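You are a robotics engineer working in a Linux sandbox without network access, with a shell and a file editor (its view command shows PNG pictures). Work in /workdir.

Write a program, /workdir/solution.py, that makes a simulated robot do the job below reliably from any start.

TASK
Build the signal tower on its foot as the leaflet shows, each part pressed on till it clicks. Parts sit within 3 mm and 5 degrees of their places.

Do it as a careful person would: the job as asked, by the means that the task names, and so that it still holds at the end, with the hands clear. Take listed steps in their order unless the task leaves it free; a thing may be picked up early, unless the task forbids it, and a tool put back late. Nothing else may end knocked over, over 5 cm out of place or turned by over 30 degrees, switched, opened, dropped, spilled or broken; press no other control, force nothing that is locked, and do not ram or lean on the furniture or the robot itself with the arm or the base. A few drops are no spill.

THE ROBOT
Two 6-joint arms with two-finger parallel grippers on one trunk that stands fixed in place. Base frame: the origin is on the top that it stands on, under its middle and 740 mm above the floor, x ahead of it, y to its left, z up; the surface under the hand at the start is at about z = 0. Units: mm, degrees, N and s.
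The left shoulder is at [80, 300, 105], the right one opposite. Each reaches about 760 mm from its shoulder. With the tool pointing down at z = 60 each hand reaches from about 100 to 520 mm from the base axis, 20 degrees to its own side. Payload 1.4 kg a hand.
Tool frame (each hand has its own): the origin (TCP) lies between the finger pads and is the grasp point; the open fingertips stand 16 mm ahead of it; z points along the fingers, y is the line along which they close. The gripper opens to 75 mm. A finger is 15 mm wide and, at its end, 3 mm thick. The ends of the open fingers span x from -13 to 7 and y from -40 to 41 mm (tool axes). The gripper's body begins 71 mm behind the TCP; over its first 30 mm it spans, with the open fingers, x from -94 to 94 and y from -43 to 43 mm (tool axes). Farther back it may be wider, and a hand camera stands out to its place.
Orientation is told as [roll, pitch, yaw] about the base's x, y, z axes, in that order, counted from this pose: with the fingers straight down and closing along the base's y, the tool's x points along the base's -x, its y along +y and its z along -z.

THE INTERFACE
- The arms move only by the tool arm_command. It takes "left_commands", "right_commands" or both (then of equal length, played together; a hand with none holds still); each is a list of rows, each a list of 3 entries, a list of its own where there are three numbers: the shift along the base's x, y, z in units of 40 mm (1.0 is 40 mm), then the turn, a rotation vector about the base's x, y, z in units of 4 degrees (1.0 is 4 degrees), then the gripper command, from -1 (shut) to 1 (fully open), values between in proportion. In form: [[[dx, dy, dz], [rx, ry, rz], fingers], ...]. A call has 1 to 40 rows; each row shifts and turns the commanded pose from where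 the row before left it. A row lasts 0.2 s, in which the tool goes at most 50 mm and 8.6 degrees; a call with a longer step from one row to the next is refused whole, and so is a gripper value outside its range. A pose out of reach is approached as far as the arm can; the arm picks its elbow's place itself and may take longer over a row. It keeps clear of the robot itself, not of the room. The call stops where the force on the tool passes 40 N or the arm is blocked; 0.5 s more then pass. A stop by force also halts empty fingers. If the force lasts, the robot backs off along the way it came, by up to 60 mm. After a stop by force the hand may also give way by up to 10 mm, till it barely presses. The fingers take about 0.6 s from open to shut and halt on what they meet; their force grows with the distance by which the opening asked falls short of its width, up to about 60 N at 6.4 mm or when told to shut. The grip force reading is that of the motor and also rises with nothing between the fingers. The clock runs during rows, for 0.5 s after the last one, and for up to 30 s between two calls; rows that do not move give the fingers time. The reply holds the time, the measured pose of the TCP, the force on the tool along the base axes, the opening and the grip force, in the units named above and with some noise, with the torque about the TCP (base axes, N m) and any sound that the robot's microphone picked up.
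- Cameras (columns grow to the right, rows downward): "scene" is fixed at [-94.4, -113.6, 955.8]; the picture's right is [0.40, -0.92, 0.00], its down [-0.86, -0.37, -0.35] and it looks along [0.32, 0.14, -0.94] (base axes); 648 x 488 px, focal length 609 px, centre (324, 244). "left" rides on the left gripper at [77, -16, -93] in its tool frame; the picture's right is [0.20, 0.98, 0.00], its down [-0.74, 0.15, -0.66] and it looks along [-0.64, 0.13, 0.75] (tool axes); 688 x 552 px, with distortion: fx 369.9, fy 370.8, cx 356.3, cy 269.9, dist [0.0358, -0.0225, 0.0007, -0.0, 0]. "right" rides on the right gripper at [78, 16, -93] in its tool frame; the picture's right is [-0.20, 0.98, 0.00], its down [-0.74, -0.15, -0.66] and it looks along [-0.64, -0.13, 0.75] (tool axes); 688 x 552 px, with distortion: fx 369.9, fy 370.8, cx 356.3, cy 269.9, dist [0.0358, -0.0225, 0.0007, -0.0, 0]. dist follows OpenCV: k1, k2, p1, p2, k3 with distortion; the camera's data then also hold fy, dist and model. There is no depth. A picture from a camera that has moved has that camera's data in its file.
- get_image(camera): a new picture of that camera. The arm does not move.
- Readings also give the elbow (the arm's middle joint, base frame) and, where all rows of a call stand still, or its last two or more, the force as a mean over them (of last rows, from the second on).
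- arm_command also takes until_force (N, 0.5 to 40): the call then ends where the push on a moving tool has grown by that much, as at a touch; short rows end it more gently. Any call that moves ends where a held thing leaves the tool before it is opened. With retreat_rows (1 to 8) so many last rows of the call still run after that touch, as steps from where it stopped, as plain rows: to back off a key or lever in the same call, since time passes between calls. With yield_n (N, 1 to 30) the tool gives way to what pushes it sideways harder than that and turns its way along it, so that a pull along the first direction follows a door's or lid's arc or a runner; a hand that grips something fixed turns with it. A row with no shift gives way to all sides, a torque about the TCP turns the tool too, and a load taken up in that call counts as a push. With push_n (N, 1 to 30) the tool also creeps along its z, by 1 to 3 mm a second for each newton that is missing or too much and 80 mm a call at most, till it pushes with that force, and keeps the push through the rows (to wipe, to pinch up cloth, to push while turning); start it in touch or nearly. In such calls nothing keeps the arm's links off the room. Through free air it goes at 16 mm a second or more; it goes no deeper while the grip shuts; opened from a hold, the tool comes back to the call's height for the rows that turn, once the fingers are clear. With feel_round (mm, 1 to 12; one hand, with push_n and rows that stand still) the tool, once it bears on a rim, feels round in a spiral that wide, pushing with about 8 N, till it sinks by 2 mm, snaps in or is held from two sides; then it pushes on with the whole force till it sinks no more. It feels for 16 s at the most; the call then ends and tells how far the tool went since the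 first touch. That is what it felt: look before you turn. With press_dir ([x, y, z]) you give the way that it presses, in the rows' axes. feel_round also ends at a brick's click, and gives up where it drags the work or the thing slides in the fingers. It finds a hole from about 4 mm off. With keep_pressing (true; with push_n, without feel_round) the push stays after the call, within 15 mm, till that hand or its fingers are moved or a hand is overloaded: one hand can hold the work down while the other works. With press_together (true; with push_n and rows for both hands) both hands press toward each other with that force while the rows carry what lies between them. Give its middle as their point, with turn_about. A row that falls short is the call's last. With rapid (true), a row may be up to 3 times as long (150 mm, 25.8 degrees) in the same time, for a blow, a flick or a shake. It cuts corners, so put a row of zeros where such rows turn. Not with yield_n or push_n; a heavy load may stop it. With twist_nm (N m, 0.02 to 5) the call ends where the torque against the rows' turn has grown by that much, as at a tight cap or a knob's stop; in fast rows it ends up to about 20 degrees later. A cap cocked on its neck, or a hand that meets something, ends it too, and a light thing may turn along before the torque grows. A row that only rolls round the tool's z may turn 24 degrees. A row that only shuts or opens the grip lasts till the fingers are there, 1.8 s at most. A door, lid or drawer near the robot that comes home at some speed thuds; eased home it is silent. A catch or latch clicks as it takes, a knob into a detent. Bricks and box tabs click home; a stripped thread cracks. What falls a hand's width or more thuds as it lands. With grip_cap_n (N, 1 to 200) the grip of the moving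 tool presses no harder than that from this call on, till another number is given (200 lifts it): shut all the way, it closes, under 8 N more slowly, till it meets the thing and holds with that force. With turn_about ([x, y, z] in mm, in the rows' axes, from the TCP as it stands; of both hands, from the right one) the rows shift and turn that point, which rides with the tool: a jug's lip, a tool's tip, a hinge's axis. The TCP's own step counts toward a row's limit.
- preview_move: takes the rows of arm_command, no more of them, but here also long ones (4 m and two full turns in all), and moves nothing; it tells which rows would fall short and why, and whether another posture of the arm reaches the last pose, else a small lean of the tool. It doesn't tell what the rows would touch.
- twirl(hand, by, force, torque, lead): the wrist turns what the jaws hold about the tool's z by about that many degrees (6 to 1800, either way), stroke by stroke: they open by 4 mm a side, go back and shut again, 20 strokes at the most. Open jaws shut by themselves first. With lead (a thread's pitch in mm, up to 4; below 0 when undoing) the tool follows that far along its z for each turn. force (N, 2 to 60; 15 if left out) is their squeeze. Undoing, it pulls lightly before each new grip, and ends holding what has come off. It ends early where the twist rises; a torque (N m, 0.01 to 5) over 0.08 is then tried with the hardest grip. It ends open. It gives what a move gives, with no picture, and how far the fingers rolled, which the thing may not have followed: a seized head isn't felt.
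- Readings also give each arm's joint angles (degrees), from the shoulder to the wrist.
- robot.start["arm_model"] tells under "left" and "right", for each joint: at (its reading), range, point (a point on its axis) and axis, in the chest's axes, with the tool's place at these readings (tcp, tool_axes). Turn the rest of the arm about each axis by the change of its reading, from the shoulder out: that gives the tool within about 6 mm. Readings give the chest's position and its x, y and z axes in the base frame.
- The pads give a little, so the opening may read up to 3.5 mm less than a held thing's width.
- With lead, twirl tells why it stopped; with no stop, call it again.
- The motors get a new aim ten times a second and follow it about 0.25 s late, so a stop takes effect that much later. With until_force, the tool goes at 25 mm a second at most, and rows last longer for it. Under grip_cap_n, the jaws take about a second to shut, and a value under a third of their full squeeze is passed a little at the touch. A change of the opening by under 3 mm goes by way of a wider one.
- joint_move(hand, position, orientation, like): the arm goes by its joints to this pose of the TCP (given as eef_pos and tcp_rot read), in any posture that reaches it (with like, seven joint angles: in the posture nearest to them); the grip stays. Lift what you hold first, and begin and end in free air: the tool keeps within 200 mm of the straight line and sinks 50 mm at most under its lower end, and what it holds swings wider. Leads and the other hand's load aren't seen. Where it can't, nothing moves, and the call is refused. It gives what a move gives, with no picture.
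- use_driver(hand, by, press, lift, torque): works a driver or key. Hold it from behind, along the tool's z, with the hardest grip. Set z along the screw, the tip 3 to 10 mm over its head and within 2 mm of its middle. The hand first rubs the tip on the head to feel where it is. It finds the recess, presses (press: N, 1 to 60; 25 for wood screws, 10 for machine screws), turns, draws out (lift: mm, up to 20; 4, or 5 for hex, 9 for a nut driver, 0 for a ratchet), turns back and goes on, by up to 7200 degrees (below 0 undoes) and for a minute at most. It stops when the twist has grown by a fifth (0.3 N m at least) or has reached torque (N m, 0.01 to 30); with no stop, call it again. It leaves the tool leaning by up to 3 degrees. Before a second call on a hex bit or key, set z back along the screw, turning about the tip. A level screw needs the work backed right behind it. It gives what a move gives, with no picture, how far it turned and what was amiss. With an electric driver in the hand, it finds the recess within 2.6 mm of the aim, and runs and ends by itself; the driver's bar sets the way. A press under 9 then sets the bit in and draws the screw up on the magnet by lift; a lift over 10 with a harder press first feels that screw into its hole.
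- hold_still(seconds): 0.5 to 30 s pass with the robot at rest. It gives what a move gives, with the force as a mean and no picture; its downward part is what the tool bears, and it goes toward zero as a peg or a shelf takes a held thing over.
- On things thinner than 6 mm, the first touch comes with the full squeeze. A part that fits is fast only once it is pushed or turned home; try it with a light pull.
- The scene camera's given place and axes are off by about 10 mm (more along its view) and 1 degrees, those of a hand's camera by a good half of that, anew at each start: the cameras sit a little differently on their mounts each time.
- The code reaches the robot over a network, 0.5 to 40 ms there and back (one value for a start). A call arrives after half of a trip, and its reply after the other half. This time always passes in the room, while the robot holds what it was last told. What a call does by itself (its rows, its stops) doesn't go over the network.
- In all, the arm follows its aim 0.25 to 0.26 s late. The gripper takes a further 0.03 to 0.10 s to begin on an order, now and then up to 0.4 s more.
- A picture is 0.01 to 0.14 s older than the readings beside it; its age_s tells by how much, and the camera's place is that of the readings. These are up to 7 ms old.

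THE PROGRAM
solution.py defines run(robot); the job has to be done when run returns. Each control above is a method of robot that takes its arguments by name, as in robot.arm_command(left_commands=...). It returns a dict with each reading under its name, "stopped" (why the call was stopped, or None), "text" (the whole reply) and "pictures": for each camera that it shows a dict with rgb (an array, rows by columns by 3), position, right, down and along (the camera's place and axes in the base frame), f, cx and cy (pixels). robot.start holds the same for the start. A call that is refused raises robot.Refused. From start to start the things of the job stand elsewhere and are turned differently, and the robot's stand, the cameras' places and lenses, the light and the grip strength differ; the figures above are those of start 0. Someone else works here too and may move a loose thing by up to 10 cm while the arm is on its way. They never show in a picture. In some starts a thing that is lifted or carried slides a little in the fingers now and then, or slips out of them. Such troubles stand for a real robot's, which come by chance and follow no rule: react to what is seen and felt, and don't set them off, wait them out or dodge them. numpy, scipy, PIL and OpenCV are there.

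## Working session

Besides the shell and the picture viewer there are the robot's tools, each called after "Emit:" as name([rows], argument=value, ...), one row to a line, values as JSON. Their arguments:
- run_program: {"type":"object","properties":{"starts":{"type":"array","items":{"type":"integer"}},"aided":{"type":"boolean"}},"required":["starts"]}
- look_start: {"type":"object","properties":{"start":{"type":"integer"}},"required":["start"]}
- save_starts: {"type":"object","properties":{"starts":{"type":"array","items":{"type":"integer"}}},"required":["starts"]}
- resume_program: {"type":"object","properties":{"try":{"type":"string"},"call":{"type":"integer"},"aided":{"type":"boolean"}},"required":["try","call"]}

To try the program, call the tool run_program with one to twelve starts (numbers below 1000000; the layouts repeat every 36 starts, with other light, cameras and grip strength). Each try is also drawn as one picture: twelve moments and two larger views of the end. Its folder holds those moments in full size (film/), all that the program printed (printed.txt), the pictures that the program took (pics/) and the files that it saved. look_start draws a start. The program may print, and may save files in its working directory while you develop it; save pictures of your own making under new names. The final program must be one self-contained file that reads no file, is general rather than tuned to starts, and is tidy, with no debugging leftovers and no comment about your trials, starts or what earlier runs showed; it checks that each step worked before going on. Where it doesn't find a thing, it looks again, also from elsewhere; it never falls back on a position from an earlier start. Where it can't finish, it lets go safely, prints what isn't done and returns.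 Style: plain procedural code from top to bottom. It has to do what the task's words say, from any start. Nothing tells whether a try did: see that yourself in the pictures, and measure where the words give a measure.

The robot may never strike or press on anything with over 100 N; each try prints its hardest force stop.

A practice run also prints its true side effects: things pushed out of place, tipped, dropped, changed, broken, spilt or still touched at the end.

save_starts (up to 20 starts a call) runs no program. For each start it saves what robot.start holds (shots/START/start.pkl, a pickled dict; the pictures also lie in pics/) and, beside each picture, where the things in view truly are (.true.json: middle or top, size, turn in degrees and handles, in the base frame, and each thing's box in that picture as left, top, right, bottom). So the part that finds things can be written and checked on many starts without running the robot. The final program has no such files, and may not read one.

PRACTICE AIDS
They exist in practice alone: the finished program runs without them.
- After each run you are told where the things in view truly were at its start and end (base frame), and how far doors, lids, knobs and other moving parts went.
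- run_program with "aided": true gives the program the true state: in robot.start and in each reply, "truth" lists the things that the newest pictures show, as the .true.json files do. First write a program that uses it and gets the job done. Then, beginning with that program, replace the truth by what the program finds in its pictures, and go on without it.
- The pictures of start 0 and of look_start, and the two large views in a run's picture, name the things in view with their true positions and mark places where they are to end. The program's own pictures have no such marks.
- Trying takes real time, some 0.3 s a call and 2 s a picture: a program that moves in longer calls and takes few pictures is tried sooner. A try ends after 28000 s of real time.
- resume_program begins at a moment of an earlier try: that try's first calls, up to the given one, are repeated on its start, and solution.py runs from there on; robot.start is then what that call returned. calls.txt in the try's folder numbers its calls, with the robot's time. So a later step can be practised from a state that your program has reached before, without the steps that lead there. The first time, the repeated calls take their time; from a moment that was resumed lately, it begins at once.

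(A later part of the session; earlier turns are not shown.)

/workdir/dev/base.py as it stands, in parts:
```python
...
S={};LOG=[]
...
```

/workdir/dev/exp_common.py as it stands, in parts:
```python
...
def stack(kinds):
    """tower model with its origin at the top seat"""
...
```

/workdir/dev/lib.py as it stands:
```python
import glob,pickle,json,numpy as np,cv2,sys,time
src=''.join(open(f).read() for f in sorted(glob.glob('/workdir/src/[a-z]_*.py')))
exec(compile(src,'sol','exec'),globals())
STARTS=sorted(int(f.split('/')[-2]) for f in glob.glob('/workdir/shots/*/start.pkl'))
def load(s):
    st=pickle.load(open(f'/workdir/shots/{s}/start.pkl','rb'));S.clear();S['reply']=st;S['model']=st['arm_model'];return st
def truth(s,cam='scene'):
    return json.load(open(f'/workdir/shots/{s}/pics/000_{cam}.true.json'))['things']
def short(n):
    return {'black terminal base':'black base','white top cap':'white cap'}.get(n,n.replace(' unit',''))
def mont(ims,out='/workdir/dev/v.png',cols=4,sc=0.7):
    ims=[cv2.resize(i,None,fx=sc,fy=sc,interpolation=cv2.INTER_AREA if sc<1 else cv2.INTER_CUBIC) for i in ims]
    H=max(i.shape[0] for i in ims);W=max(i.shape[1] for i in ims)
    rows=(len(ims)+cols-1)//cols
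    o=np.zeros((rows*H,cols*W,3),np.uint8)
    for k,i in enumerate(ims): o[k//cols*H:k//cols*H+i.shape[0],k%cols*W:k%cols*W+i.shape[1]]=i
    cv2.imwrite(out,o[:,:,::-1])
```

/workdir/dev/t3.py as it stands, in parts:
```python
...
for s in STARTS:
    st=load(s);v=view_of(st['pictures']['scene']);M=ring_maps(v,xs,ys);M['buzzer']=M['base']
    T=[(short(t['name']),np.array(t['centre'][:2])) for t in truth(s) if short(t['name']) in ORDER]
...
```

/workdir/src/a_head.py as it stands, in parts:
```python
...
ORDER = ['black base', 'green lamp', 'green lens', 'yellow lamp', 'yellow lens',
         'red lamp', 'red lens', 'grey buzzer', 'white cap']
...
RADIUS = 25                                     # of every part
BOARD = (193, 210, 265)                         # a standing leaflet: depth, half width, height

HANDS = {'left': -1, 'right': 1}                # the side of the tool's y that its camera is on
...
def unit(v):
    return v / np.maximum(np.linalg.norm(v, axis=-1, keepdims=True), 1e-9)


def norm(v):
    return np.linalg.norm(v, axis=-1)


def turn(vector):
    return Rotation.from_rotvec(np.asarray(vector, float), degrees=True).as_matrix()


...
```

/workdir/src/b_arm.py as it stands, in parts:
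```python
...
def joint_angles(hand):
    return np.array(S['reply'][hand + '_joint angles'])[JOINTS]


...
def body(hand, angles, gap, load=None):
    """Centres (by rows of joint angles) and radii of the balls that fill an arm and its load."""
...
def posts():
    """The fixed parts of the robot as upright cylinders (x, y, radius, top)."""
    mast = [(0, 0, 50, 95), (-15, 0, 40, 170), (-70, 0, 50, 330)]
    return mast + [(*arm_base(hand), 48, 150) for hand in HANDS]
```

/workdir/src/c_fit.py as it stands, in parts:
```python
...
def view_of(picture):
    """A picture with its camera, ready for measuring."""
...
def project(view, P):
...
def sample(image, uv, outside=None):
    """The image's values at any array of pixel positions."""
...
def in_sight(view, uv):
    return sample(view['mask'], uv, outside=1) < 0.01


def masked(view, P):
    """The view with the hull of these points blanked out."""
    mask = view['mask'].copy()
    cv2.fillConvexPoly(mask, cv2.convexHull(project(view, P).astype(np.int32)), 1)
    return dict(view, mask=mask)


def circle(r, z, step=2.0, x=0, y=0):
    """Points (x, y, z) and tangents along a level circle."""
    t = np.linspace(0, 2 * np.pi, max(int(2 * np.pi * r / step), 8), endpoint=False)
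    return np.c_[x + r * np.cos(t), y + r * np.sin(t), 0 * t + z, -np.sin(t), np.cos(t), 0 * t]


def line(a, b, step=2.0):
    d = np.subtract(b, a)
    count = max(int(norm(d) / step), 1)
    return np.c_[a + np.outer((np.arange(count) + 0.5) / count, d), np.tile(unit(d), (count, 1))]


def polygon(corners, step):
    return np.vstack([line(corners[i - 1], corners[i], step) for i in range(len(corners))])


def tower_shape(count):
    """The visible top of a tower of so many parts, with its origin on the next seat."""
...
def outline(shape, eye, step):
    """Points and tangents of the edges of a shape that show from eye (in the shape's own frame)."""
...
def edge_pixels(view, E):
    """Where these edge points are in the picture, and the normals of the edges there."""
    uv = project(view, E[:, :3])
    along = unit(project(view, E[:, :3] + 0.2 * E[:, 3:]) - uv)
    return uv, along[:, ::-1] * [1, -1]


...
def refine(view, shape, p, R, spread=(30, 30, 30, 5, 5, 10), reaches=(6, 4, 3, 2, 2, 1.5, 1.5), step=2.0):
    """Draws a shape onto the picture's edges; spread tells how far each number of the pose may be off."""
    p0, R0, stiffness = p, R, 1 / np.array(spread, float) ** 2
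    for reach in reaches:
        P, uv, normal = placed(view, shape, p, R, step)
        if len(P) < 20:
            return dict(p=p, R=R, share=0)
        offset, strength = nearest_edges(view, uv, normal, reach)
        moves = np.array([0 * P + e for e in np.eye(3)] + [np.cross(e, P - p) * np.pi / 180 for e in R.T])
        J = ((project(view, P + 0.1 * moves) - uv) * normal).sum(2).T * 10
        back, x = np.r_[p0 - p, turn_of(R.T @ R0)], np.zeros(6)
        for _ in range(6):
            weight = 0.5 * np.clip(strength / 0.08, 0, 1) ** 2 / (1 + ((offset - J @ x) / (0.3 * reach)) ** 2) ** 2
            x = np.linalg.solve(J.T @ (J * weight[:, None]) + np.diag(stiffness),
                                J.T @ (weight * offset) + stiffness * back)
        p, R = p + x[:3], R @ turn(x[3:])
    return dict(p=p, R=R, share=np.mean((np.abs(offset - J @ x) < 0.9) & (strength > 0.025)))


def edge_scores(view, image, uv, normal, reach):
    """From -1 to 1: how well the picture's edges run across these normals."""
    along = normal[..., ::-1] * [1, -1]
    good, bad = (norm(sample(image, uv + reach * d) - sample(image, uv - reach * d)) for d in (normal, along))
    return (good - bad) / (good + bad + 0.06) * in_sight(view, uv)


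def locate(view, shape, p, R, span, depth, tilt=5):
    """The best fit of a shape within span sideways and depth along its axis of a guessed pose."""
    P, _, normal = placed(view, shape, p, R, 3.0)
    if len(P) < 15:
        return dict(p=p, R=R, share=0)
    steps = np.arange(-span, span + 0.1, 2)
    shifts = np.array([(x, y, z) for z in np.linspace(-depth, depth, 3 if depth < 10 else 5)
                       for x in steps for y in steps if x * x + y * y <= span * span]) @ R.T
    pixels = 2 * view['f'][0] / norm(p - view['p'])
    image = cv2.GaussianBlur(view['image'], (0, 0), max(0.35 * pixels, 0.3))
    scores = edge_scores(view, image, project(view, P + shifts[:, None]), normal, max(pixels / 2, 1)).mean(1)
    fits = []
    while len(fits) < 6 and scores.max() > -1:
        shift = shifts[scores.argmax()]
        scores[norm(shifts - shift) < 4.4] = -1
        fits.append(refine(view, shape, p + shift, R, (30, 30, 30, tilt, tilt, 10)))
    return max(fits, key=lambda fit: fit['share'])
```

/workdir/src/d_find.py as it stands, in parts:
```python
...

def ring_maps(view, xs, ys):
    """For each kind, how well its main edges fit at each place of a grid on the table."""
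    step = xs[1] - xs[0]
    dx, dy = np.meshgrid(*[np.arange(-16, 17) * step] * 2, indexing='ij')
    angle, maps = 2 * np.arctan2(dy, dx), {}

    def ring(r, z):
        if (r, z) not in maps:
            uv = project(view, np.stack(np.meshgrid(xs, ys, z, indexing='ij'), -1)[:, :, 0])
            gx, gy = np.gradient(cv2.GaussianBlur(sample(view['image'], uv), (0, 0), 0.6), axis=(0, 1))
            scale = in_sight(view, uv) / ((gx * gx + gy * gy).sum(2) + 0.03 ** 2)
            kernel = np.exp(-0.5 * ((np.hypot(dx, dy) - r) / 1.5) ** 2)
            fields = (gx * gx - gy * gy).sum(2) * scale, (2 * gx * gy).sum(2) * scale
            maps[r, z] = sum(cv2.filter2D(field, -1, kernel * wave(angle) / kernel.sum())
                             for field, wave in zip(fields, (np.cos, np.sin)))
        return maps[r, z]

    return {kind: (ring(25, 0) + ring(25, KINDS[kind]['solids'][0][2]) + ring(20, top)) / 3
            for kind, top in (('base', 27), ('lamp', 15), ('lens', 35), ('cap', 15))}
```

```bash
cd /workdir; cat > dev/t5.py <<'E'
exec(open('/workdir/dev/lib.py').read())
L={}
for s in STARTS:
    for cam in ('scene','left','right'):
        for t in truth(s,cam):
            L.setdefault(s%36,{})[(t['name'],tuple(t['centre'][:2]))]=t
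for s in range(36):
    P=np.array([k[1] for k in L[s] if short(k[0]) in ORDER])
    print(s,len(P),sorted([(int(k[1][0]),int(k[1][1]),int(t['yaw'])+90) for k,t in L[s].items() if k[0]=='leaflet'],key=lambda a:a[1]),'x',P[:,0].min(),P[:,0].max(),'y',P[:,1].min(),P[:,1].max())
pickle.dump(L,open('dev/layouts.pkl','wb'))
E
python3 dev/t5.py
```

```text
0 9 [(523, -130, 2), (499, 670, 0)] x 34.0 355.0 y -188.0 300.0
1 9 [(554, 26, 2), (549, 670, 0)] x 85.0 437.0 y -256.0 301.0
2 9 [(579, -86, -4), (549, 570, 0)] x 115.0 394.0 y -394.0 161.0
3 9 [(575, -94, 6), (549, 620, 0)] x 119.0 389.0 y -339.0 292.0
4 9 [(580, -152, 2), (549, 570, 0)] x 136.0 412.0 y -361.0 178.0
5 9 [(587, -67, -2), (549, 670, 0)] x 102.0 420.0 y -201.0 295.0
6 9 [(585, -92, -1), (549, 620, 0)] x 146.0 433.0 y -329.0 181.0
7 9 [(481, -120, -7), (549, 670, 0)] x 7.0 436.0 y -210.0 259.0
8 9 [(581, -104, -3), (549, 570, 0)] x 135.0 391.0 y -343.0 144.0
9 9 [(567, -177, -3), (549, 570, 0)] x 146.0 399.0 y -479.0 209.0
10 9 [(562, -196, 8), (549, 570, 0)] x 135.0 369.0 y -260.0 173.0
11 9 [(528, -74, 1), (499, 570, 0)] x 67.0 376.0 y -413.0 146.0
12 9 [(528, -24, 3), (499, 620, 0)] x -1.0 350.0 y -241.0 224.0
13 9 [(563, -11, 0), (549, 670, 0)] x 116.0 408.0 y -334.0 275.0
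14 9 [(522, -85, -4), (499, 670, 0)] x 116.0 353.0 y -251.0 250.0
15 9 [(576, -21, -1), (549, 670, 0)] x 100.0 395.0 y -203.0 251.0
16 9 [(588, -40, -2), (549, 670, 0)] x 106.0 447.0 y -130.0 236.0
17 9 [(584, 7, -2), (549, 670, 0)] x 137.0 418.0 y -292.0 241.0
18 9 [(454, -107, 4), (449, 670, 0)] x -18.0 390.0 y -249.0 297.0
19 9 [(576, 15, -5), (549, 670, 0)] x 105.0 381.0 y -312.0 167.0
20 9 [(536, 33, 2), (549, 670, 0)] x 139.0 377.0 y -315.0 298.0
21 9 [(549, -32, -1), (549, 670, 0)] x 88.0 383.0 y -333.0 290.0
22 9 [(570, -158, 5), (549, 570, 0)] x 60.0 396.0 y -321.0 123.0
23 9 [(559, 0, -1), (549, 570, 0)] x 99.0 368.0 y -338.0 164.0
24 9 [(560, 152, 6)] x 147.0 375.0 y -241.0 398.0
25 9 [(537, -126, -2), (549, 570, 0)] x 30.0 380.0 y -407.0 104.0
26 9 [(529, -263, 3), (549, 570, 0)] x 170.0 374.0 y -306.0 150.0
27 9 [(592, -35, -1), (549, 670, 0)] x 96.0 455.0 y -271.0 257.0
28 9 [(575, -22, 6), (549, 570, 0)] x 106.0 389.0 y -275.0 231.0
29 9 [(573, -20, -4), (549, 670, 0)] x 178.0 414.0 y -275.0 222.0
30 9 [(582, -7, -1), (549, 670, 0)] x 100.0 385.0 y -289.0 205.0
31 9 [(543, -242, -1), (549, 570, 0)] x 121.0 378.0 y -379.0 206.0
32 9 [(572, 14, -2), (549, 670, 0)] x 100.0 422.0 y -219.0 370.0
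33 9 [(526, -37, -6), (499, 670, 0)] x -35.0 368.0 y -216.0 246.0
34 9 [(526, 172, 6)] x 55.0 353.0 y -172.0 475.0
35 9 [(586, 90, 0)] x 94.0 398.0 y -204.0 326.0
```

```bash
cd /workdir; cat > dev/t5.py <<'E'
exec(open('/workdir/dev/lib.py').read())
xs=np.arange(-200,800,3.);ys=np.arange(-900,900,3.)
ims=[]
for s in (24,34,35,9,45,11,47,25,61):
    st=load(s);v=view_of(st['pictures']['scene'])
    uv=project(v,np.stack(np.meshgrid(xs,ys,0,indexing='ij'),-1)[:,:,0])
    im=np.ascontiguousarray(sample(st['pictures']['scene']['rgb'],uv,0)[::-1,::-1])
    for y in range(-800,801,100):
        u=int((900-y)/3);cv2.line(im,(u,0),(u,333),(255,255,0) if y%500 else (0,255,255),1) if abs(y)>=500 else 0
    cv2.putText(im,str(s),(5,25),0,0.8,(255,255,0),2);ims.append(im)
mont(ims,cols=3,sc=1)
E
python3 dev/t5.py
```

```text
(no output)
```

View /workdir/dev/v.png

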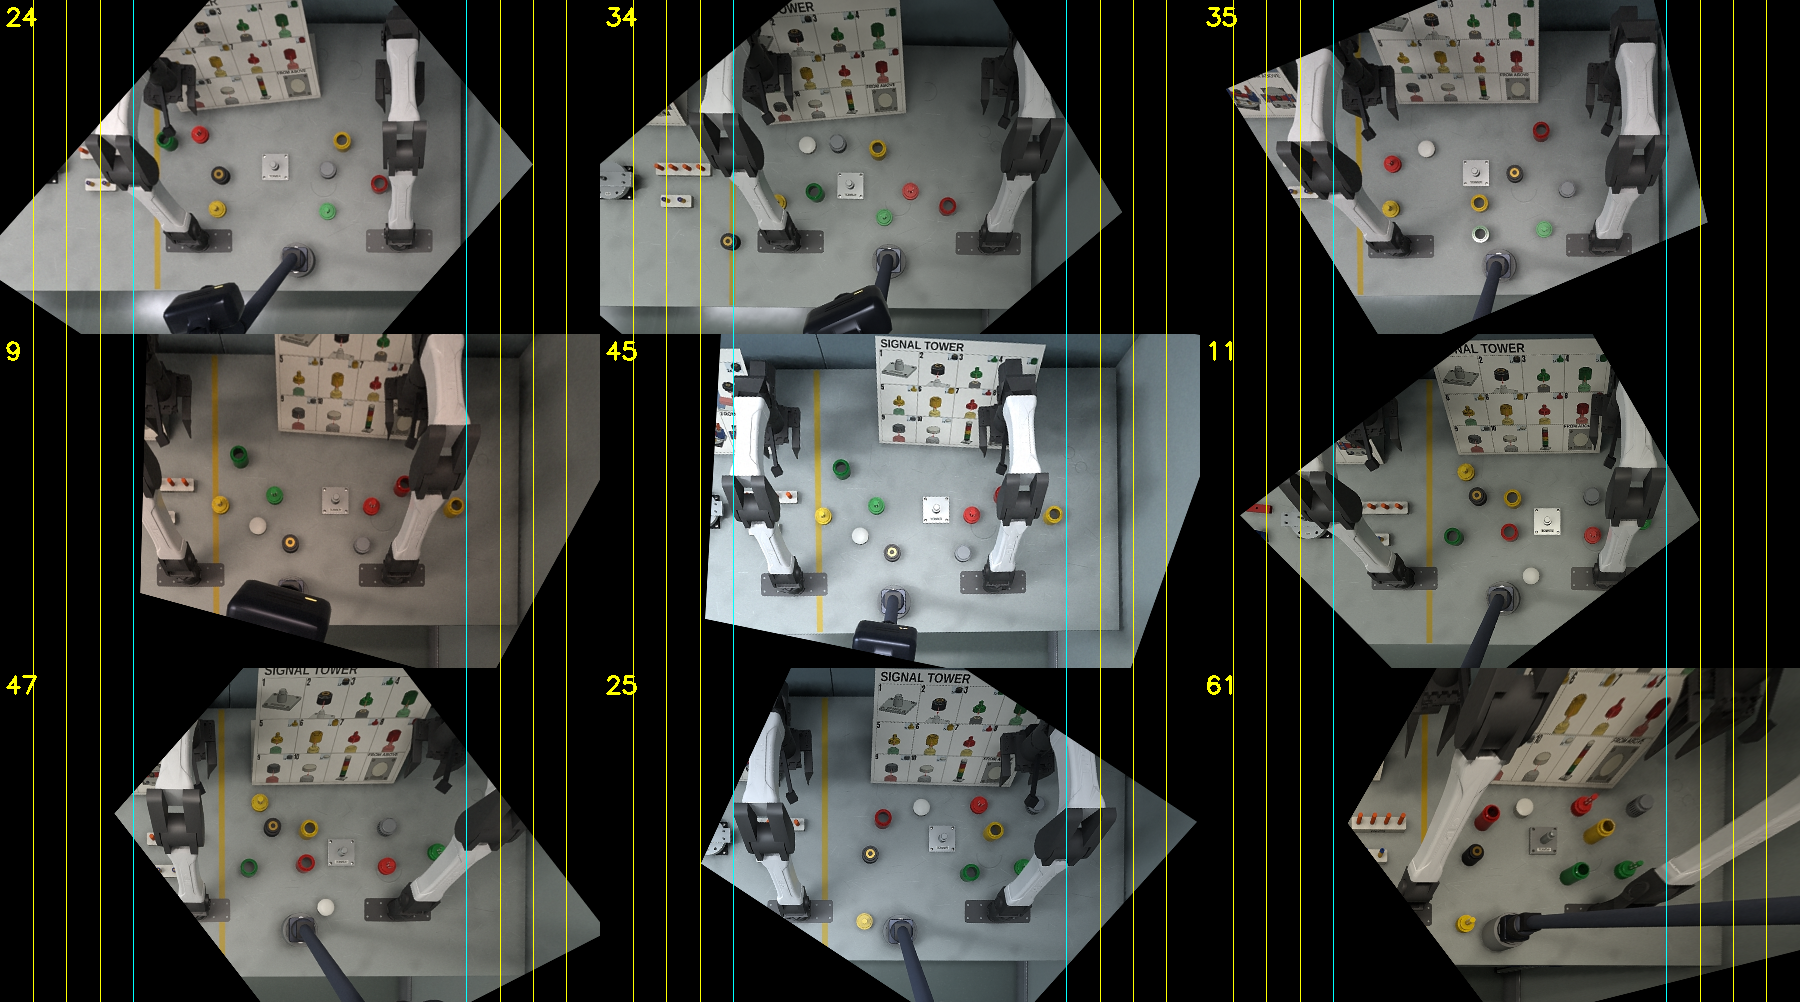

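```bash
cd /workdir; python3 - <<'E'
s=open('src/c_fit.py').read()
s=s.replace("""    steps = np.arange(-span, span + 0.1, 2)
    shifts = np.array([(x, y, z) for z in np.linspace(-depth, depth, 3 if depth < 10 else 5)
                       for x in steps for y in steps if x * x + y * y <= span * span]) @ R.T
    pixels = 2 * view['f'][0] / norm(p - view['p'])
""","""    pitch = max(2, span / 60)
    steps = np.arange(-span, span + 0.1, pitch)
    shifts = np.array([(x, y, z) for z in np.linspace(-depth, depth, 1 + 2 * int(np.ceil(depth / 9)))
                       for x in steps for y in steps if x * x + y * y <= span * span]) @ R.T
    pixels = pitch * view['f'][0] / norm(p - view['p'])
""").replace("< 4.4] = -1","< 2.2 * pitch] = -1").replace("(30, 30, 30, tilt, tilt, 10)))","(30, 30, 3 * depth + 1, tilt, tilt, 10)))")
open('src/c_fit.py','w').write(s)
E
cat >> src/d_find.py <<'E'
def above(value, limit, width):
    """A soft test of value > limit, from 0 to 1."""
    return np.clip(0.5 + (value - limit) / (2 * width), 0, 1)


def judge(view, kind, p):
    """The name of a part of this kind at p by its colours, and how well they suit it (0 to 1)."""
    eye, top, height = view['p'] - p, KINDS[kind]['solids'][0][2], KINDS[kind]['height']

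    def colours(*rings, near_side=False):
        P = np.vstack([circle(r, z)[:, :3] for r, z in rings])
        if near_side:
            P = P[unit(P[:, :2]) @ unit(eye[:2]) > 0.2]
        uv = project(view, P + p)
        return sample(view['image'], uv)[in_sight(view, uv)]

    table = colours((35, 0), (41, 0), near_side=True)
    skin = np.vstack([colours((22.5, top), (18, top + 4)), colours((25, top / 3), (25, top / 1.5), near_side=True)])
    middle, band = colours((3, height)), colours((10, height))
    if min(len(table), len(skin), len(middle), len(band)) < 5:
        return None, 0
    skin, middle, band = (c - np.median(table, 0) for c in (skin, middle, band))
    light, middle_light, band_light = (np.median(c.mean(1)) for c in (skin, middle, band))
    tint = np.median(skin[np.argsort(np.ptp(skin, axis=1))[-len(skin) // 3:]], 0)
    vivid, middle_vivid = np.ptp(tint), np.ptp(np.median(middle, 0))
    if kind == 'base':
        return 'black base', above(-light, 0.3, 0.1) * above(0.45, vivid, 0.1) * above(band_light - light, 0.2, 0.1)
    if kind == 'buzzer':
        return 'grey buzzer', above(0.16, vivid, 0.05) * above(0.03, light, 0.04) * above(0.17, abs(middle_light + 0.03), 0.06)
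    if kind == 'cap':
        return 'white cap', above(0.16, vivid, 0.05) * above(middle_light, 0.15, 0.06)
    hues = {'red': (2, -1, -1), 'yellow': (1.3, 0.7, -2), 'green': (-1.6, 1.9, -0.3)}
    colour = max(hues, key=lambda hue: unit(np.array(hues[hue])) @ tint)
    filled = above(middle_vivid / (vivid + 1e-6), 0.45, 0.15) * above(middle_light - light, -0.1, 0.1)
    if kind == 'lamp':
        return colour + ' lamp', above(vivid, 0.22, 0.08) * filled
    return colour + ' lens', above(vivid, 0.14, 0.06) * (1 - filled) * above(-middle_light, 0.2, 0.1)


def find_parts(view, low, high):
    """The upright parts that a view shows between two corners of the table: name -> (score, place)."""
    xs, ys = np.arange(low[0], high[0], 2.0), np.arange(low[1], high[1], 2.0)
    grid = np.stack(np.meshgrid(xs, ys, 0, indexing='ij'), -1)[:, :, 0]
    maps = ring_maps(view, xs, ys)
    maps['buzzer'] = maps['base']
    peaks, found = np.max(list(maps.values()), 0), {}
    for _ in range(16):
        if peaks.max() < 0.3:
            break
        distance = norm(grid - grid.reshape(-1, 3)[peaks.argmax()])
        peaks[distance < 48] = 0
        readings = [(0, None, None)]
        for kind, scores in maps.items():
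            p = grid[distance < 30][scores[distance < 30].argmax()]
            p = refine(view, KINDS[kind], p, np.eye(3), (10, 10, 1, 0.3, 0.3, 1), (2, 1.5, 1.5), 3.0)['p']
            name, suits = judge(view, kind, p)
            if suits > 0:
                uv, normal = edge_pixels(view, outline(KINDS[kind], view['p'] - p, 2.0) + np.r_[p, 0, 0, 0])
                reach = max(1, 0.7 * view['f'][0] / norm(p - view['p']))
                readings.append((suits * edge_scores(view, view['image'], uv, normal, reach).mean(), name, p))
        score, name, p = max(readings, key=lambda reading: reading[0])
        if score > found.get(name, (0.2,))[0]:
            found[name] = score, p * [1, 1, 0]
    return found


def board_corners(board):
    """The corners of a leaflet's face; board is the middle of its front edge (x, y) and its yaw."""
    depth, half, height = BOARD
    face = np.array([(0, -half, 0), (0, half, 0), (depth, half, height), (depth, -half, height)])
    return face @ turn(board[2] * UP).T + [board[0], board[1], 0]


def find_board(view, y_low, y_high):
    """The best fit of a standing leaflet, by its edges and its warm paper: (score, board)."""
    warmth = cv2.GaussianBlur(view['image'][..., 0] - view['image'][..., 2], (0, 0), 1.5)
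    shifts = np.array([(x, y, 0) for x in range(310, 560, 4) for y in range(y_low, y_high, 8)])
    best = (0, None)
    for yaw in range(-9, 10, 2):
        corners = board_corners((0, 0, yaw))
        E = polygon(corners, 24)
        inward = np.cross(unit(np.cross(corners[1] - corners[0], corners[3] - corners[0])), E[:, 3:])
        inner, outer = (project(view, E[:, :3] + s * inward + shifts[:, None]) for s in (6, -6))
        step = sample(view['image'], inner) - sample(view['image'], outer)
        votes = np.clip((step[..., 0] - step[..., 2]) / 0.08, -1, 1) + np.clip(step.mean(2) / 0.15, -0.3, 0.5)
        scores = (votes * in_sight(view, inner) * in_sight(view, outer)).mean(1)
        if scores.max() > best[0]:
            best = scores.max(), (*shifts[scores.argmax(), :2], yaw)
    return best


def without_robot(view, hands):
    """The view with the robot's fixed parts and these arms blanked out."""
    for x, y, r, top in posts():
        if top < 160:
            view = masked(view, np.vstack([circle(r - 12, z, 8, x, y)[:, :3] for z in (0, top - 30)]))
    for hand in hands:
        centres, radii = body(hand, joint_angles(hand)[None], S['reply'][hand + '_finger_gap'])
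        for p, r in zip(centres[0], radii):
            depth = (p - view['p']) @ view['R'][2]
            if depth > 2 * r:
                cv2.circle(view['mask'], tuple(project(view, p).astype(int).tolist()), int(0.6 * r * view['f'][0] / depth), 1, -1)
    return view


E
cat > dev/t6.py <<'E'
exec(open('/workdir/dev/lib.py').read())
L=pickle.load(open('dev/layouts.pkl','rb'));out={}
for s in STARTS[int(sys.argv[1])::2]:
    st=load(s);t0=time.time();v=without_robot(view_of(st['pictures']['scene']),HANDS)
    b=find_board(v,-320,240);b2=find_board(v,520,900);t1=time.time()
    v2=masked(v,board_corners(b[1]))
    if b2[0]>0.25: v2=masked(v2,board_corners(b2[1]))
    F=find_parts(v2,(-110,-560),(540,560));t2=time.time()
    f=locate(v2,tower_shape(0),np.array([275,0,26.]),np.eye(3),240,0,0.5);t3=time.time()
    T={short(k[0]):np.array(k[1]) for k in L[s%36] if short(k[0]) in ORDER}
    D={n:F[n][1][:2]-T[n] for n in F};off=np.median(list(D.values()),0)
    B=sorted([(k[1][0]-96,k[1][1],t['yaw']+90) for k,t in L[s%36].items() if k[0]=='leaflet'],key=lambda a:a[1])
    print(s,'off',off.round(),'board %.2f'%b[0],(np.array(b[1])-B[0]-np.r_[off,0]).round(),'%.2f'%b2[0],(np.array(b2[1])-B[1]-np.r_[off,0]).round() if len(B)>1 and b2[1] else '', 'foot %.2f'%f['share'],(f['p'][:2]-off).round(),'min %.2f'%min(x[0] for x in F.values()),'miss',[n for n in ORDER if n not in F],'WRONG' if any(norm(d-off)>22 for d in D.values()) else '',[(n,round(float(F[n][0]),2),(d-off).round().tolist()) for n,d in D.items() if norm(d-off)>22],'t %.1f %.1f %.1f'%(t1-t0,t2-t1,t3-t2) if s<2 else '',flush=True)
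E
export OMP_NUM_THREADS=1 OPENBLAS_NUM_THREADS=1; (python3 dev/t6.py 0 > /tmp/a0 & python3 dev/t6.py 1 > /tmp/a1; wait); sort -n /tmp/a0 /tmp/a1
```

```text
0 off [-7. 19.] board 0.57 [-2. -1.  1.] 0.13 [42. 95.  9.] foot 0.64 [227. -29.] min 0.37 miss []  [] t 0.9 0.9 1.7
1 off [-14.  -9.] board 0.96 [-38.  -9.   1.] 0.50 [-1.  3.  1.] foot 0.87 [280. -30.] min 0.32 miss []  [] t 0.9 1.4 1.0
2 off [-4. 12.] board 0.70 [-1. 10. -1.] 0.15 [-15. 106.   5.] foot 0.73 [ 281. -130.] min 0.48 miss ['green lamp']  [] 
3 off [ -2. -15.] board 0.61 [  1. -11.  -1.] 0.11 [-137.   19.   -3.] foot 0.69 [279. -80.] min 0.30 miss []  [] 
4 off [8. 4.] board 0.56 [ 2. -4. -1.] 0.18 [ 9. -6. -1.] foot 0.77 [ 279. -131.] min 0.29 miss [] WRONG [('grey buzzer', 0.29, [-110.0, 699.0])] 
5 off [-5.  5.] board 0.66 [-0. 14.  1.] 0.11 [-134.  -67.   -7.] foot 0.65 [277. -29.] min 0.46 miss []  [] 
6 off [ 13. -14.] board 0.66 [ 4. 10.  2.] 0.13 [ 20. -78.  -9.] foot 0.78 [280. -81.] min 0.38 miss []  [] 
7 off [-4.  7.] board 0.55 [-47.  17.   0.] 0.81 [-27.   3.  -3.] foot 0.75 [278. -30.] min 0.38 miss ['grey buzzer']  [] 
8 off [17. -4.] board 0.69 [ 4. 12.  0.] 0.06 [-84. -14.   5.] foot 0.84 [ 279. -130.] min 0.40 miss []  [] 
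9 off [18. 23.] board 0.72 [-39.  10.  -2.] 0.09 [-157.  -17.    5.] foot 0.75 [ 280. -131.] min 0.41 miss []  [] 
10 off [17. -2.] board 0.57 [  7. -10.   1.] 0.08 [ 12. -40.  -5.] foot 0.80 [ 280. -131.] min 0.45 miss []  [] 
11 off [  7. -13.] board 0.57 [-1. -1.  0.] 0.14 [-16.   3.   9.] foot 0.67 [ 230. -131.] min 0.41 miss ['green lamp']  [] 
12 off [-3. -7.] board 0.75 [ 1. -9.  0.] 0.12 [-2.  3.  1.] foot 0.70 [231. -81.] min 0.38 miss []  [] 
13 off [8. 8.] board 0.64 [-1.  3. -1.] 0.13 [-11. 114.   5.] foot 0.89 [280. -31.] min 0.38 miss ['green lamp']  [] 
14 off [-7.  6.] board 0.71 [-1.  7.  1.] 0.14 [  14. -156.    7.] foot 0.64 [231. -30.] min 0.43 miss []  [] 
15 off [-1. 17.] board 0.73 [-1.  4.  0.] 0.16 [-118.    1.   -5.] foot 0.73 [280. -32.] min 0.42 miss []  [] 
16 off [ 4. 14.] board 0.74 [-2. -6. -1.] 0.26 [ 9. -4.  3.] foot 0.72 [278. -31.] min 0.38 miss []  [] 
17 off [-25.  -8.] board 0.84 [-5.  1. -1.] 0.31 [ 6. -6. -1.] foot 0.65 [282. -31.] min 0.40 miss ['green lens']  [] 
18 off [ 20. -28.] board 0.70 [  20. -121.    3.] 0.05 [ -59. -122.   -9.] foot 0.75 [181. -32.] min 0.47 miss []  [] 
19 off [  2. -24.] board 0.87 [-0.  1.  0.] 0.17 [-17. 130.   7.] foot 0.63 [281. -32.] min 0.37 miss []  [] 
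20 off [ 17. -12.] board 0.97 [-31.  -5.  -1.] 0.37 [16. 14. -1.] foot 0.88 [279. -30.] min 0.34 miss []  [] 
21 off [ 4. -3.] board 0.74 [5. 3. 0.] 0.17 [  33. -147.   -9.] foot 0.73 [280. -30.] min 0.46 miss []  [] 
22 off [26. 12.] board 0.52 [6. 2. 2.] 0.09 [-157.  -46.   -1.] foot 0.86 [ 280. -130.] min 0.42 miss []  [] 
23 off [-16.   4.] board 0.57 [-1. -4. -2.] 0.08 [-83. -30.   1.] foot 0.68 [ 280. -131.] min 0.45 miss []  [] 
24 off [18.  2.] board 0.64 [  4. -10.  -1.] 0.11  foot 0.84 [281.  70.] min 0.40 miss ['green lens', 'white cap']  [] 
25 off [7. 2.] board 0.75 [2. 4. 1.] 0.08 [-50. -36.  -9.] foot 0.72 [ 278. -131.] min 0.43 miss ['green lamp', 'grey buzzer']  [] 
26 off [-16.  16.] board 0.60 [ 1. -9.  0.] 0.13 [-123.  -50.   -9.] foot 0.70 [ 280. -131.] min 0.44 miss ['green lamp']  [] 
27 off [24. 12.] board 0.65 [10.  7.  0.] 0.20 [49. 38.  5.] foot 0.85 [280. -30.] min 0.38 miss []  [] 
28 off [ 18. -14.] board 0.93 [-35.  -4.  -1.] 0.21 [-1. 52. -1.] foot 0.76 [ 281. -132.] min 0.42 miss []  [] 
29 off [19.  8.] board 0.75 [ 2. 12. -1.] 0.14 [-150.  -78.    1.] foot 0.67 [279. -29.] min 0.47 miss []  [] 
30 off [-8.  8.] board 0.69 [ 4. -1.  0.] 0.22 [9. 2. 1.] foot 0.86 [280. -31.] min 0.44 miss []  [] 
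31 off [40. 26.] board 0.69 [-13. -16.   6.] 0.29 [21.  4. -3.] foot 0.76 [ 278. -133.] min 0.33 miss ['yellow lamp']  [] 
32 off [6. 3.] board 0.65 [ 4. -1. -1.] 0.23 [11. 55. -1.] foot 0.85 [280. -31.] min 0.35 miss ['red lamp']  [] 
33 off [7. 3.] board 0.61 [-35.  26.  -1.] 0.27 [ 8. -1. -1.] foot 0.75 [229. -29.] min 0.35 miss ['black base']  [] 
34 off [12. 27.] board 0.58 [  0. -15.  -1.] 0.19  foot 0.72 [231. 121.] min 0.44 miss ['yellow lamp']  [] 
35 off [ 1. -1.] board 0.70 [-1. -1.  1.] 0.20  foot 0.65 [280.  69.] min 0.41 miss ['green lens', 'red lamp']  [] 
36 off [ 7. -4.] board 0.67 [4. 6. 1.] 0.13 [80. 54. -3.] foot 0.80 [231. -29.] min 0.38 miss []  [] 
37 off [-2.  7.] board 0.61 [ 2. -1.  3.] 0.13 [-141.  -69.   -5.] foot 0.74 [282. -29.] min 0.42 miss []  [] 
38 off [-3. -1.] board 0.71 [ 2.  7. -1.] 0.14 [32. 47. -9.] foot 0.79 [ 279. -129.] min 0.45 miss ['green lamp']  [] 
39 off [-3. 26.] board 0.80 [ -2. -12.  -1.] 0.08 [-140.   10.   -3.] foot 0.63 [279. -75.] min 0.24 miss []  [] 
40 off [22. -3.] board 0.55 [ 0.  3. -1.] 0.14 [ 3.  9. -3.] foot 0.66 [ 281. -130.] min 0.50 miss ['grey buzzer']  [] 
41 off [ 5. -3.] board 0.53 [ 2. 14.  1.] 0.13 [-140.  -75.   -5.] foot 0.74 [279. -30.] min 0.43 miss []  [] 
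42 off [-3.  2.] board 0.69 [-4. -6. -2.] 0.12 [-24. -14.   1.] foot 0.66 [278. -81.] min 0.45 miss ['grey buzzer']  [] 
43 off [  2. -18.] board 0.72 [-37.  10.   2.] 0.28 [   3. -116.   -3.] foot 0.83 [280. -30.] min 0.44 miss ['green lens', 'yellow lamp']  [] 
44 off [-14. -21.] board 0.68 [-1.  5.  0.] 0.08 [-105.   11.   -3.] foot 0.95 [533.  70.] min 0.41 miss []  [] 
45 off [-10.  20.] board 0.74 [-39.   5.   0.] 0.18 [ -1. -38.   1.] foot 0.77 [ 282. -130.] min 0.39 miss ['red lens']  [] 
46 off [-8. -7.] board 0.53 [-36. -13.   1.] 0.12 [-15.  -3.   5.] foot 0.86 [ 280. -131.] min 0.41 miss ['green lens', 'red lamp']  [] 
47 off [16.  7.] board 0.69 [2. 3. 0.] 0.08 [-101.   31.   -9.] foot 0.75 [ 230. -131.] min 0.30 miss []  [] 
48 off [ -8. -11.] board 0.81 [ 2. -5.  0.] 0.25 [ -1. 151.  -1.] foot 0.75 [231. -81.] min 0.46 miss []  [] 
49 off [ -4. -16.] board 0.81 [-1. -5. -3.] 0.20 [17. 90.  1.] foot 0.65 [282. -31.] min 0.32 miss []  [] 
50 off [-14.  -4.] board 0.65 [-2.  9.  1.] 0.11 [-23.  -2.   5.] foot 0.76 [230. -30.] min 0.41 miss []  [] 
51 off [ 2. 10.] board 0.65 [ 0. -5.  0.] 0.14 [-141.  -72.   -3.] foot 0.86 [280. -30.] min 0.42 miss []  [] 
52 off [ 2. -7.] board 0.82 [-0.  7.  1.] 0.12 [-141.  -55.    3.] foot 0.68 [283. -27.] min 0.21 miss [] WRONG [('grey buzzer', 0.41, [223.0, 352.0]), ('white cap', 0.21, [-102.0, -745.0])] 
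53 off [-25.  14.] board 0.86 [-5.  3.  1.] 0.23 [ -14. -156.    1.] foot 0.74 [283. -32.] min 0.36 miss []  [] 
54 off [-8. 15.] board 0.53 [-40.  20.  -1.] 0.40 [ 5. -5. -3.] foot 0.81 [179. -29.] min 0.25 miss ['yellow lens']  [] 
55 off [-4.  0.] board 0.76 [2. 9. 0.] 0.29 [ 9. 82. -1.] foot 0.88 [280. -29.] min 0.39 miss []  [] 
56 off [-24. -14.] board 0.86 [-2. -3. -1.] 0.16 [ 21. 120.  -9.] foot 0.64 [280. -31.] min 0.43 miss []  [] 
57 off [  9. -26.] board 0.73 [0. 2. 0.] 0.35 [0. 4. 1.] foot 0.86 [280. -30.] min 0.38 miss []  [] 
58 off [13. -6.] board 0.59 [ 7. -4.  0.] 0.09 [-156.  -20.   -9.] foot 0.77 [ 280. -130.] min 0.44 miss []  [] 
59 off [-27. -10.] board 0.59 [-2. -6.  0.] 0.06 [-40. -40.   3.] foot 0.70 [ 280. -126.] min 0.44 miss []  [] 
60 off [4. 2.] board 0.51 [ 10. -18.  -1.] 0.15  foot 0.84 [280.  70.] min 0.20 miss ['green lens'] WRONG [('white cap', 0.2, [74.0, 160.0])] 
61 off [-1.  3.] board 0.52 [-38.  35.  -5.] 0.09 [-134.    3.    7.] foot 0.87 [ 281. -131.] min 0.43 miss ['red lamp']  [] 
62 off [4. 5.] board 0.53 [-35.  -6.   0.] 0.13 [-143.  -47.   -3.] foot 0.85 [ 281. -131.] min 0.41 miss ['green lamp']  [] 
63 off [-10.   2.] board 0.85 [0. 1. 0.] 0.23 [-1. 16. -3.] foot 0.70 [281. -30.] min 0.42 miss []  [] 
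64 off [-6. -3.] board 0.62 [ 1. -7. -1.] 0.10 [-121.  -47.   -5.] foot 0.88 [ 280. -132.] min 0.32 miss []  [] 
65 off [9. 8.] board 0.64 [ 4. 12. -1.] 0.10 [ -36. -150.   -5.] foot 0.85 [277. -29.] min 0.43 miss []  [] 
66 off [-9.  4.] board 0.58 [ 5. -5.  0.] 0.12 [18. 86. -5.] foot 0.87 [280. -30.] min 0.45 miss []  [] 
67 off [ 25. -16.] board 0.55 [2. 2. 0.] 0.30 [  4. 158.   1.] foot 0.86 [ 279. -133.] min 0.25 miss []  [] 
68 off [10.  4.] board 0.69 [ 4. -2. -1.] 0.28 [11. 54. -1.] foot 0.84 [281. -30.] min 0.37 miss ['red lamp']  [] 
69 off [-13.  11.] board 0.77 [-3. 18.  1.] 0.15 [-24.  -9.   5.] foot 0.65 [231. -27.] min 0.37 miss []  [] 
70 off [3. 8.] board 0.61 [  5. -12.   1.] 0.11  foot 0.88 [229. 119.] min 0.37 miss ['yellow lamp']  [] 
71 off [-7. -2.] board 0.80 [-5.  0. -1.] 0.26  foot 0.70 [280.  67.] min 0.38 miss []  [] 
79 off [-0. -1.] board 0.61 [-39.  25.   0.] 0.19 [ 5.  3. -3.] foot 0.82 [282. -29.] min 0.31 miss ['red lamp']  [] 
90 off [-4. 16.] board 0.73 [-4. -5. -1.] 0.09 [  5. -62.  -1.] foot 0.84 [177. -32.] min 0.39 miss []  [] 
103 off [-35.  16.] board 0.42 [-58.  18.  -4.] 0.59 [  8. -26.  -1.] foot 0.70 [ 280. -133.] min 0.28 miss ['red lens'] WRONG [('yellow lens', 0.29, [-31.0, 36.0])] 
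105 off [-2.  7.] board 0.78 [-6.  6. -1.] 0.15 [157.  67.  -1.] foot 0.66 [228. -29.] min 0.44 miss []  [] 
```

```bash
cd /workdir; python3 - <<'E'
import re
s=open('src/a_head.py').read()
s=s.replace("BOARD = (193, 210, 265)                         # a standing leaflet: depth, half width, height","BOARD = (155, 210, 265)                         # a leaflet's slanted face: depth, half width, height")
open('src/a_head.py','w').write(s)
s=open('src/c_fit.py').read()
s=s.replace("return dict(p=p, R=R, share=0)","return dict(p=p, R=R, share=0, count=0)")
s=s.replace("""    return dict(p=p, R=R, share=np.mean((np.abs(offset - J @ x) < 0.9) & (strength > 0.025)))""","""    agree = (np.abs(offset - J @ x) < 0.9) & (strength > 0.025)
    return dict(p=p, R=R, share=agree.mean(), count=agree.sum())""")
s=s.replace("key=lambda fit: fit['share'])","key=lambda fit: fit['share'] * fit['count'])")
open('src/c_fit.py','w').write(s)
s=open('src/d_find.py').read()
s=s.replace("""                readings.append((suits * edge_scores(view, view['image'], uv, normal, reach).mean(), name, p))""","""                edges = edge_scores(view, view['image'], uv, normal, reach).mean() / USUAL_EDGES[kind]
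                readings.append((suits * edges, name, p))""").replace("found.get(name, (0.2,))[0]","found.get(name, (0.5,))[0]")
s=s.replace("def ring_maps(","USUAL_EDGES = dict(base=0.65, lamp=0.48, lens=0.6, buzzer=0.45, cap=0.72)   # of a part in full view\n\n\ndef ring_maps(")
s=s.replace("    warmth = cv2.GaussianBlur(view['image'][..., 0] - view['image'][..., 2], (0, 0), 1.5)\n","")
open('src/d_find.py','w').write(s)
E
cat > dev/t6.py <<'E'
exec(open('/workdir/dev/lib.py').read())
L=pickle.load(open('dev/layouts.pkl','rb'));out=[]
for s in STARTS[int(sys.argv[1])::2]:
    st=load(s);v=without_robot(view_of(st['pictures']['scene']),HANDS)
    b=find_board(v,-320,240);b2=find_board(v,520,900)
    v2=masked(v,board_corners(b[1]))
    if b2[0]>0.25: v2=masked(v2,board_corners(b2[1]))
    F=find_parts(v2,(-110,-560),(540,560))
    f=locate(v2,tower_shape(0),np.array([250,0,26.]),np.eye(3),220,0,0.5)
    T={short(k[0]):np.array(k[1]) for k in L[s%36] if short(k[0]) in ORDER}
    D={n:F[n][1][:2]-T[n] for n in F};off=np.median(list(D.values()),0)
    B=sorted([(k[1][0]-96,k[1][1],t['yaw']+90) for k,t in L[s%36].items() if k[0]=='leaflet'],key=lambda a:a[1])
    e=(np.array(b[1])-B[0]-np.r_[off,0]).round();e2=(np.array(b2[1])-B[1]-np.r_[off,0]).round() if len(B)>1 else np.array([0,0,0]);fp=(f['p'][:2]-off)
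    if norm(e)>18 or b[0]<.5: print(s,'board %.2f'%b[0],e)
    if b2[0]>.25 and norm(e2)>25: print(s,'board2 %.2f'%b2[0],e2)
    if norm((fp-30+25)%50-25)>6 and norm((fp-[30,20]+25)%50-25)>6: print(s,'foot',fp,f['share'])
    def crop(p,txt):
        u=project(v,np.r_[p,15]);im=cv2.getRectSubPix(st['pictures']['scene']['rgb'],(70,70),tuple(u.astype(float)));im=cv2.resize(im,(160,160));cv2.putText(im,txt,(2,14),0,.45,(255,255,0));out.append(im)
    for n in ORDER:
        if n not in F: crop(T[n]+off,f'{s} miss {n}')
        elif norm(D[n]-off)>22: crop(F[n][1][:2],f'{s} W {n} {F[n][0]:.2f}')
pickle.dump(out,open('/tmp/o'+sys.argv[1],'wb'))
E
export OMP_NUM_THREADS=1 OPENBLAS_NUM_THREADS=1; (python3 dev/t6.py 0 > /tmp/a0 & python3 dev/t6.py 1 > /tmp/a1; wait); sort -n /tmp/a0 /tmp/a1; python3 -c "
exec(open('/workdir/dev/lib.py').read())
mont(pickle.load(open('/tmp/o0','rb'))+pickle.load(open('/tmp/o1','rb')),cols=10,sc=1)"
```

```text
18 board 0.98 [ 20. -49.   3.]
43 board2 0.25 [  23. -132.    9.]
46 board 1.05 [  4. -29.   1.]
48 board2 0.27 [ -1. 151.  -1.]
55 board2 0.31 [  9. 154.  -1.]
60 board 0.75 [ 11. -15.  -1.]
68 board2 0.29 [  7. 102.   1.]
```

View /workdir/dev/v.png

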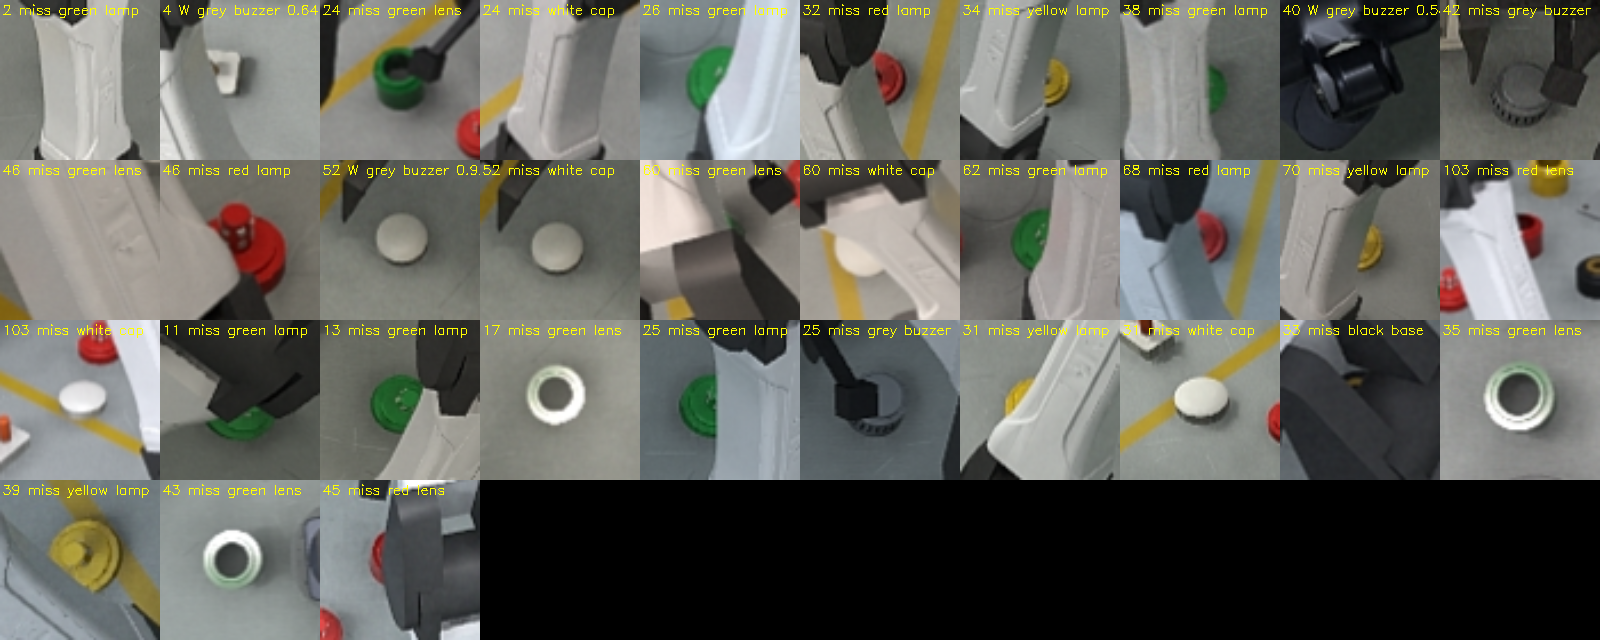

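```bash
cd /workdir; cat > dev/t7.py <<'E'
exec(open('/workdir/dev/lib.py').read())
exec(open('src/d_find.py').read().replace("    if kind == 'base':\n        return 'black","    if S.get('at') is not None and norm(p[:2]-S['at'])<50: print('   ',kind,p.round(),len(table),'light %.2f mid %.2f band %.2f vivid %.2f mv %.2f'%(light,middle_light,band_light,vivid,middle_vivid),tint.round(2))\n    if kind == 'base':\n        return 'black").replace("                readings.append((suits","                if norm(p[:2]-S['at'])<50: print('      ',name,round(suits,2),round(edges,2))\n                readings.append((suits"))
L=pickle.load(open('dev/layouts.pkl','rb'))
for s,n in ((52,'white cap'),(31,'white cap'),(103,'white cap'),(17,'green lens'),(35,'green lens'),(43,'green lens')):
    st=load(s);v=without_robot(view_of(st['pictures']['scene']),HANDS)
    S['at']=np.array([k[1] for k in L[s%36] if short(k[0])==n][0])+{31:[40,26],103:[-35,16]}.get(s,[0,0]);print(s,n,S['at'])
    find_parts(v,S['at']-80,S['at']+80)
E
python3 dev/t7.py
```

```text
52 white cap [447. 236.]
    base [439. 226.  -0.] 104 light -0.09 mid 0.09 band 0.10 vivid 0.05 mv 0.04 [-0.01 -0.04 -0.05]
    lamp [445. 228.   0.] 103 light 0.02 mid 0.09 band 0.10 vivid 0.08 mv 0.04 [-0.38 -0.39 -0.45]
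    lens [434. 222.  -0.] 104 light -0.07 mid 0.10 band 0.10 vivid 0.05 mv 0.04 [-0.04 -0.07 -0.09]
    cap [444. 228.  -0.] 103 light 0.02 mid 0.14 band 0.15 vivid 0.06 mv 0.04 [-0.39 -0.42 -0.46]
       white cap 0.46 0.95
    buzzer [440. 227.   0.] 104 light -0.09 mid 0.10 band 0.11 vivid 0.05 mv 0.04 [-0.   -0.04 -0.05]
       grey buzzer 0.84 1.11
31 white cap [340. 232.]
    base [338. 227.   0.] 103 light 0.19 mid 0.33 band 0.33 vivid 0.09 mv 0.04 [0.25 0.21 0.16]
    lamp [345. 237.   0.] 103 light 0.24 mid 0.11 band 0.06 vivid 0.16 mv 0.07 [-0.12 -0.18 -0.28]
       yellow lamp 0.02 0.83
    lens [333. 221.  -0.] 103 light 0.18 mid 0.34 band 0.34 vivid 0.12 mv 0.05 [0.26 0.22 0.13]
    cap [345. 237.   0.] 103 light 0.24 mid 0.38 band 0.38 vivid 0.16 mv 0.03 [-0.12 -0.18 -0.28]
       white cap 0.53 0.86
    buzzer [334. 227.  -0.] 104 light -0.00 mid 0.34 band 0.34 vivid 0.22 mv 0.05 [ 0.02 -0.03 -0.21]
103 white cap [265. 222.]
    base [260. 226.  -0.] 103 light 0.18 mid 0.32 band 0.31 vivid 0.24 mv 0.01 [-0.03 -0.09 -0.27]
    lamp [269. 213.  -0.] 103 light 0.22 mid -0.00 band 0.01 vivid 0.14 mv 0.04 [ 0.   -0.03 -0.13]
    lens [254. 232.  -0.] 103 light 0.14 mid 0.30 band 0.29 vivid 0.25 mv 0.02 [-0.01 -0.09 -0.26]
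    cap [268. 213.  -0.] 103 light 0.23 mid 0.37 band 0.36 vivid 0.15 mv 0.01 [-0.   -0.04 -0.16]
       white cap 0.59 0.74
    buzzer [262. 224.   0.] 103 light 0.17 mid 0.33 band 0.32 vivid 0.24 mv 0.01 [-0.02 -0.1  -0.26]
17 green lens [138. 137.]
    base [119. 128.   0.] 103 light 0.32 mid -0.33 band -0.37 vivid 0.05 mv 0.02 [0.47 0.47 0.52]
    lamp [119. 128.   0.] 103 light 0.33 mid -0.33 band -0.37 vivid 0.05 mv 0.02 [0.5  0.49 0.54]
    lens [119. 128.   0.] 103 light 0.31 mid -0.33 band -0.37 vivid 0.05 mv 0.02 [0.47 0.46 0.51]
    cap [119. 128.   0.] 103 light 0.33 mid -0.33 band -0.36 vivid 0.05 mv 0.02 [0.5  0.49 0.54]
    buzzer [119. 128.   0.] 103 light 0.32 mid -0.33 band -0.37 vivid 0.05 mv 0.02 [0.48 0.47 0.52]
35 green lens [94. 54.]
    base [98. 57.  0.] 103 light 0.28 mid -0.56 band -0.47 vivid 0.12 mv 0.01 [0.06 0.18 0.05]
    lamp [95. 60.  0.] 103 light 0.18 mid -0.59 band -0.38 vivid 0.12 mv 0.01 [0.09 0.19 0.07]
    lens [98. 56.  0.] 104 light 0.23 mid -0.57 band -0.43 vivid 0.11 mv 0.01 [0.07 0.17 0.06]
       green lens 0.21 0.77
    cap [95. 59. -0.] 103 light 0.21 mid -0.50 band -0.40 vivid 0.12 mv 0.02 [0.07 0.19 0.07]
    buzzer [98. 58.  0.] 103 light 0.28 mid -0.56 band -0.46 vivid 0.12 mv 0.01 [0.05 0.18 0.06]
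43 green lens [  7. 102.]
    base [11. 90.  0.] 104 light 0.31 mid -0.44 band -0.48 vivid 0.10 mv 0.00 [0.14 0.23 0.13]
    lamp [11. 90.  0.] 104 light 0.30 mid -0.46 band -0.49 vivid 0.10 mv 0.00 [0.14 0.23 0.12]
    lens [10. 89.  0.] 104 light 0.27 mid -0.45 band -0.49 vivid 0.11 mv 0.00 [0.13 0.23 0.12]
       green lens 0.22 0.73
    cap [11. 91.  0.] 104 light 0.33 mid -0.43 band -0.47 vivid 0.11 mv 0.00 [0.15 0.23 0.13]
    buzzer [11. 90.  0.] 104 light 0.33 mid -0.44 band -0.48 vivid 0.11 mv 0.00 [0.14 0.23 0.12]
```

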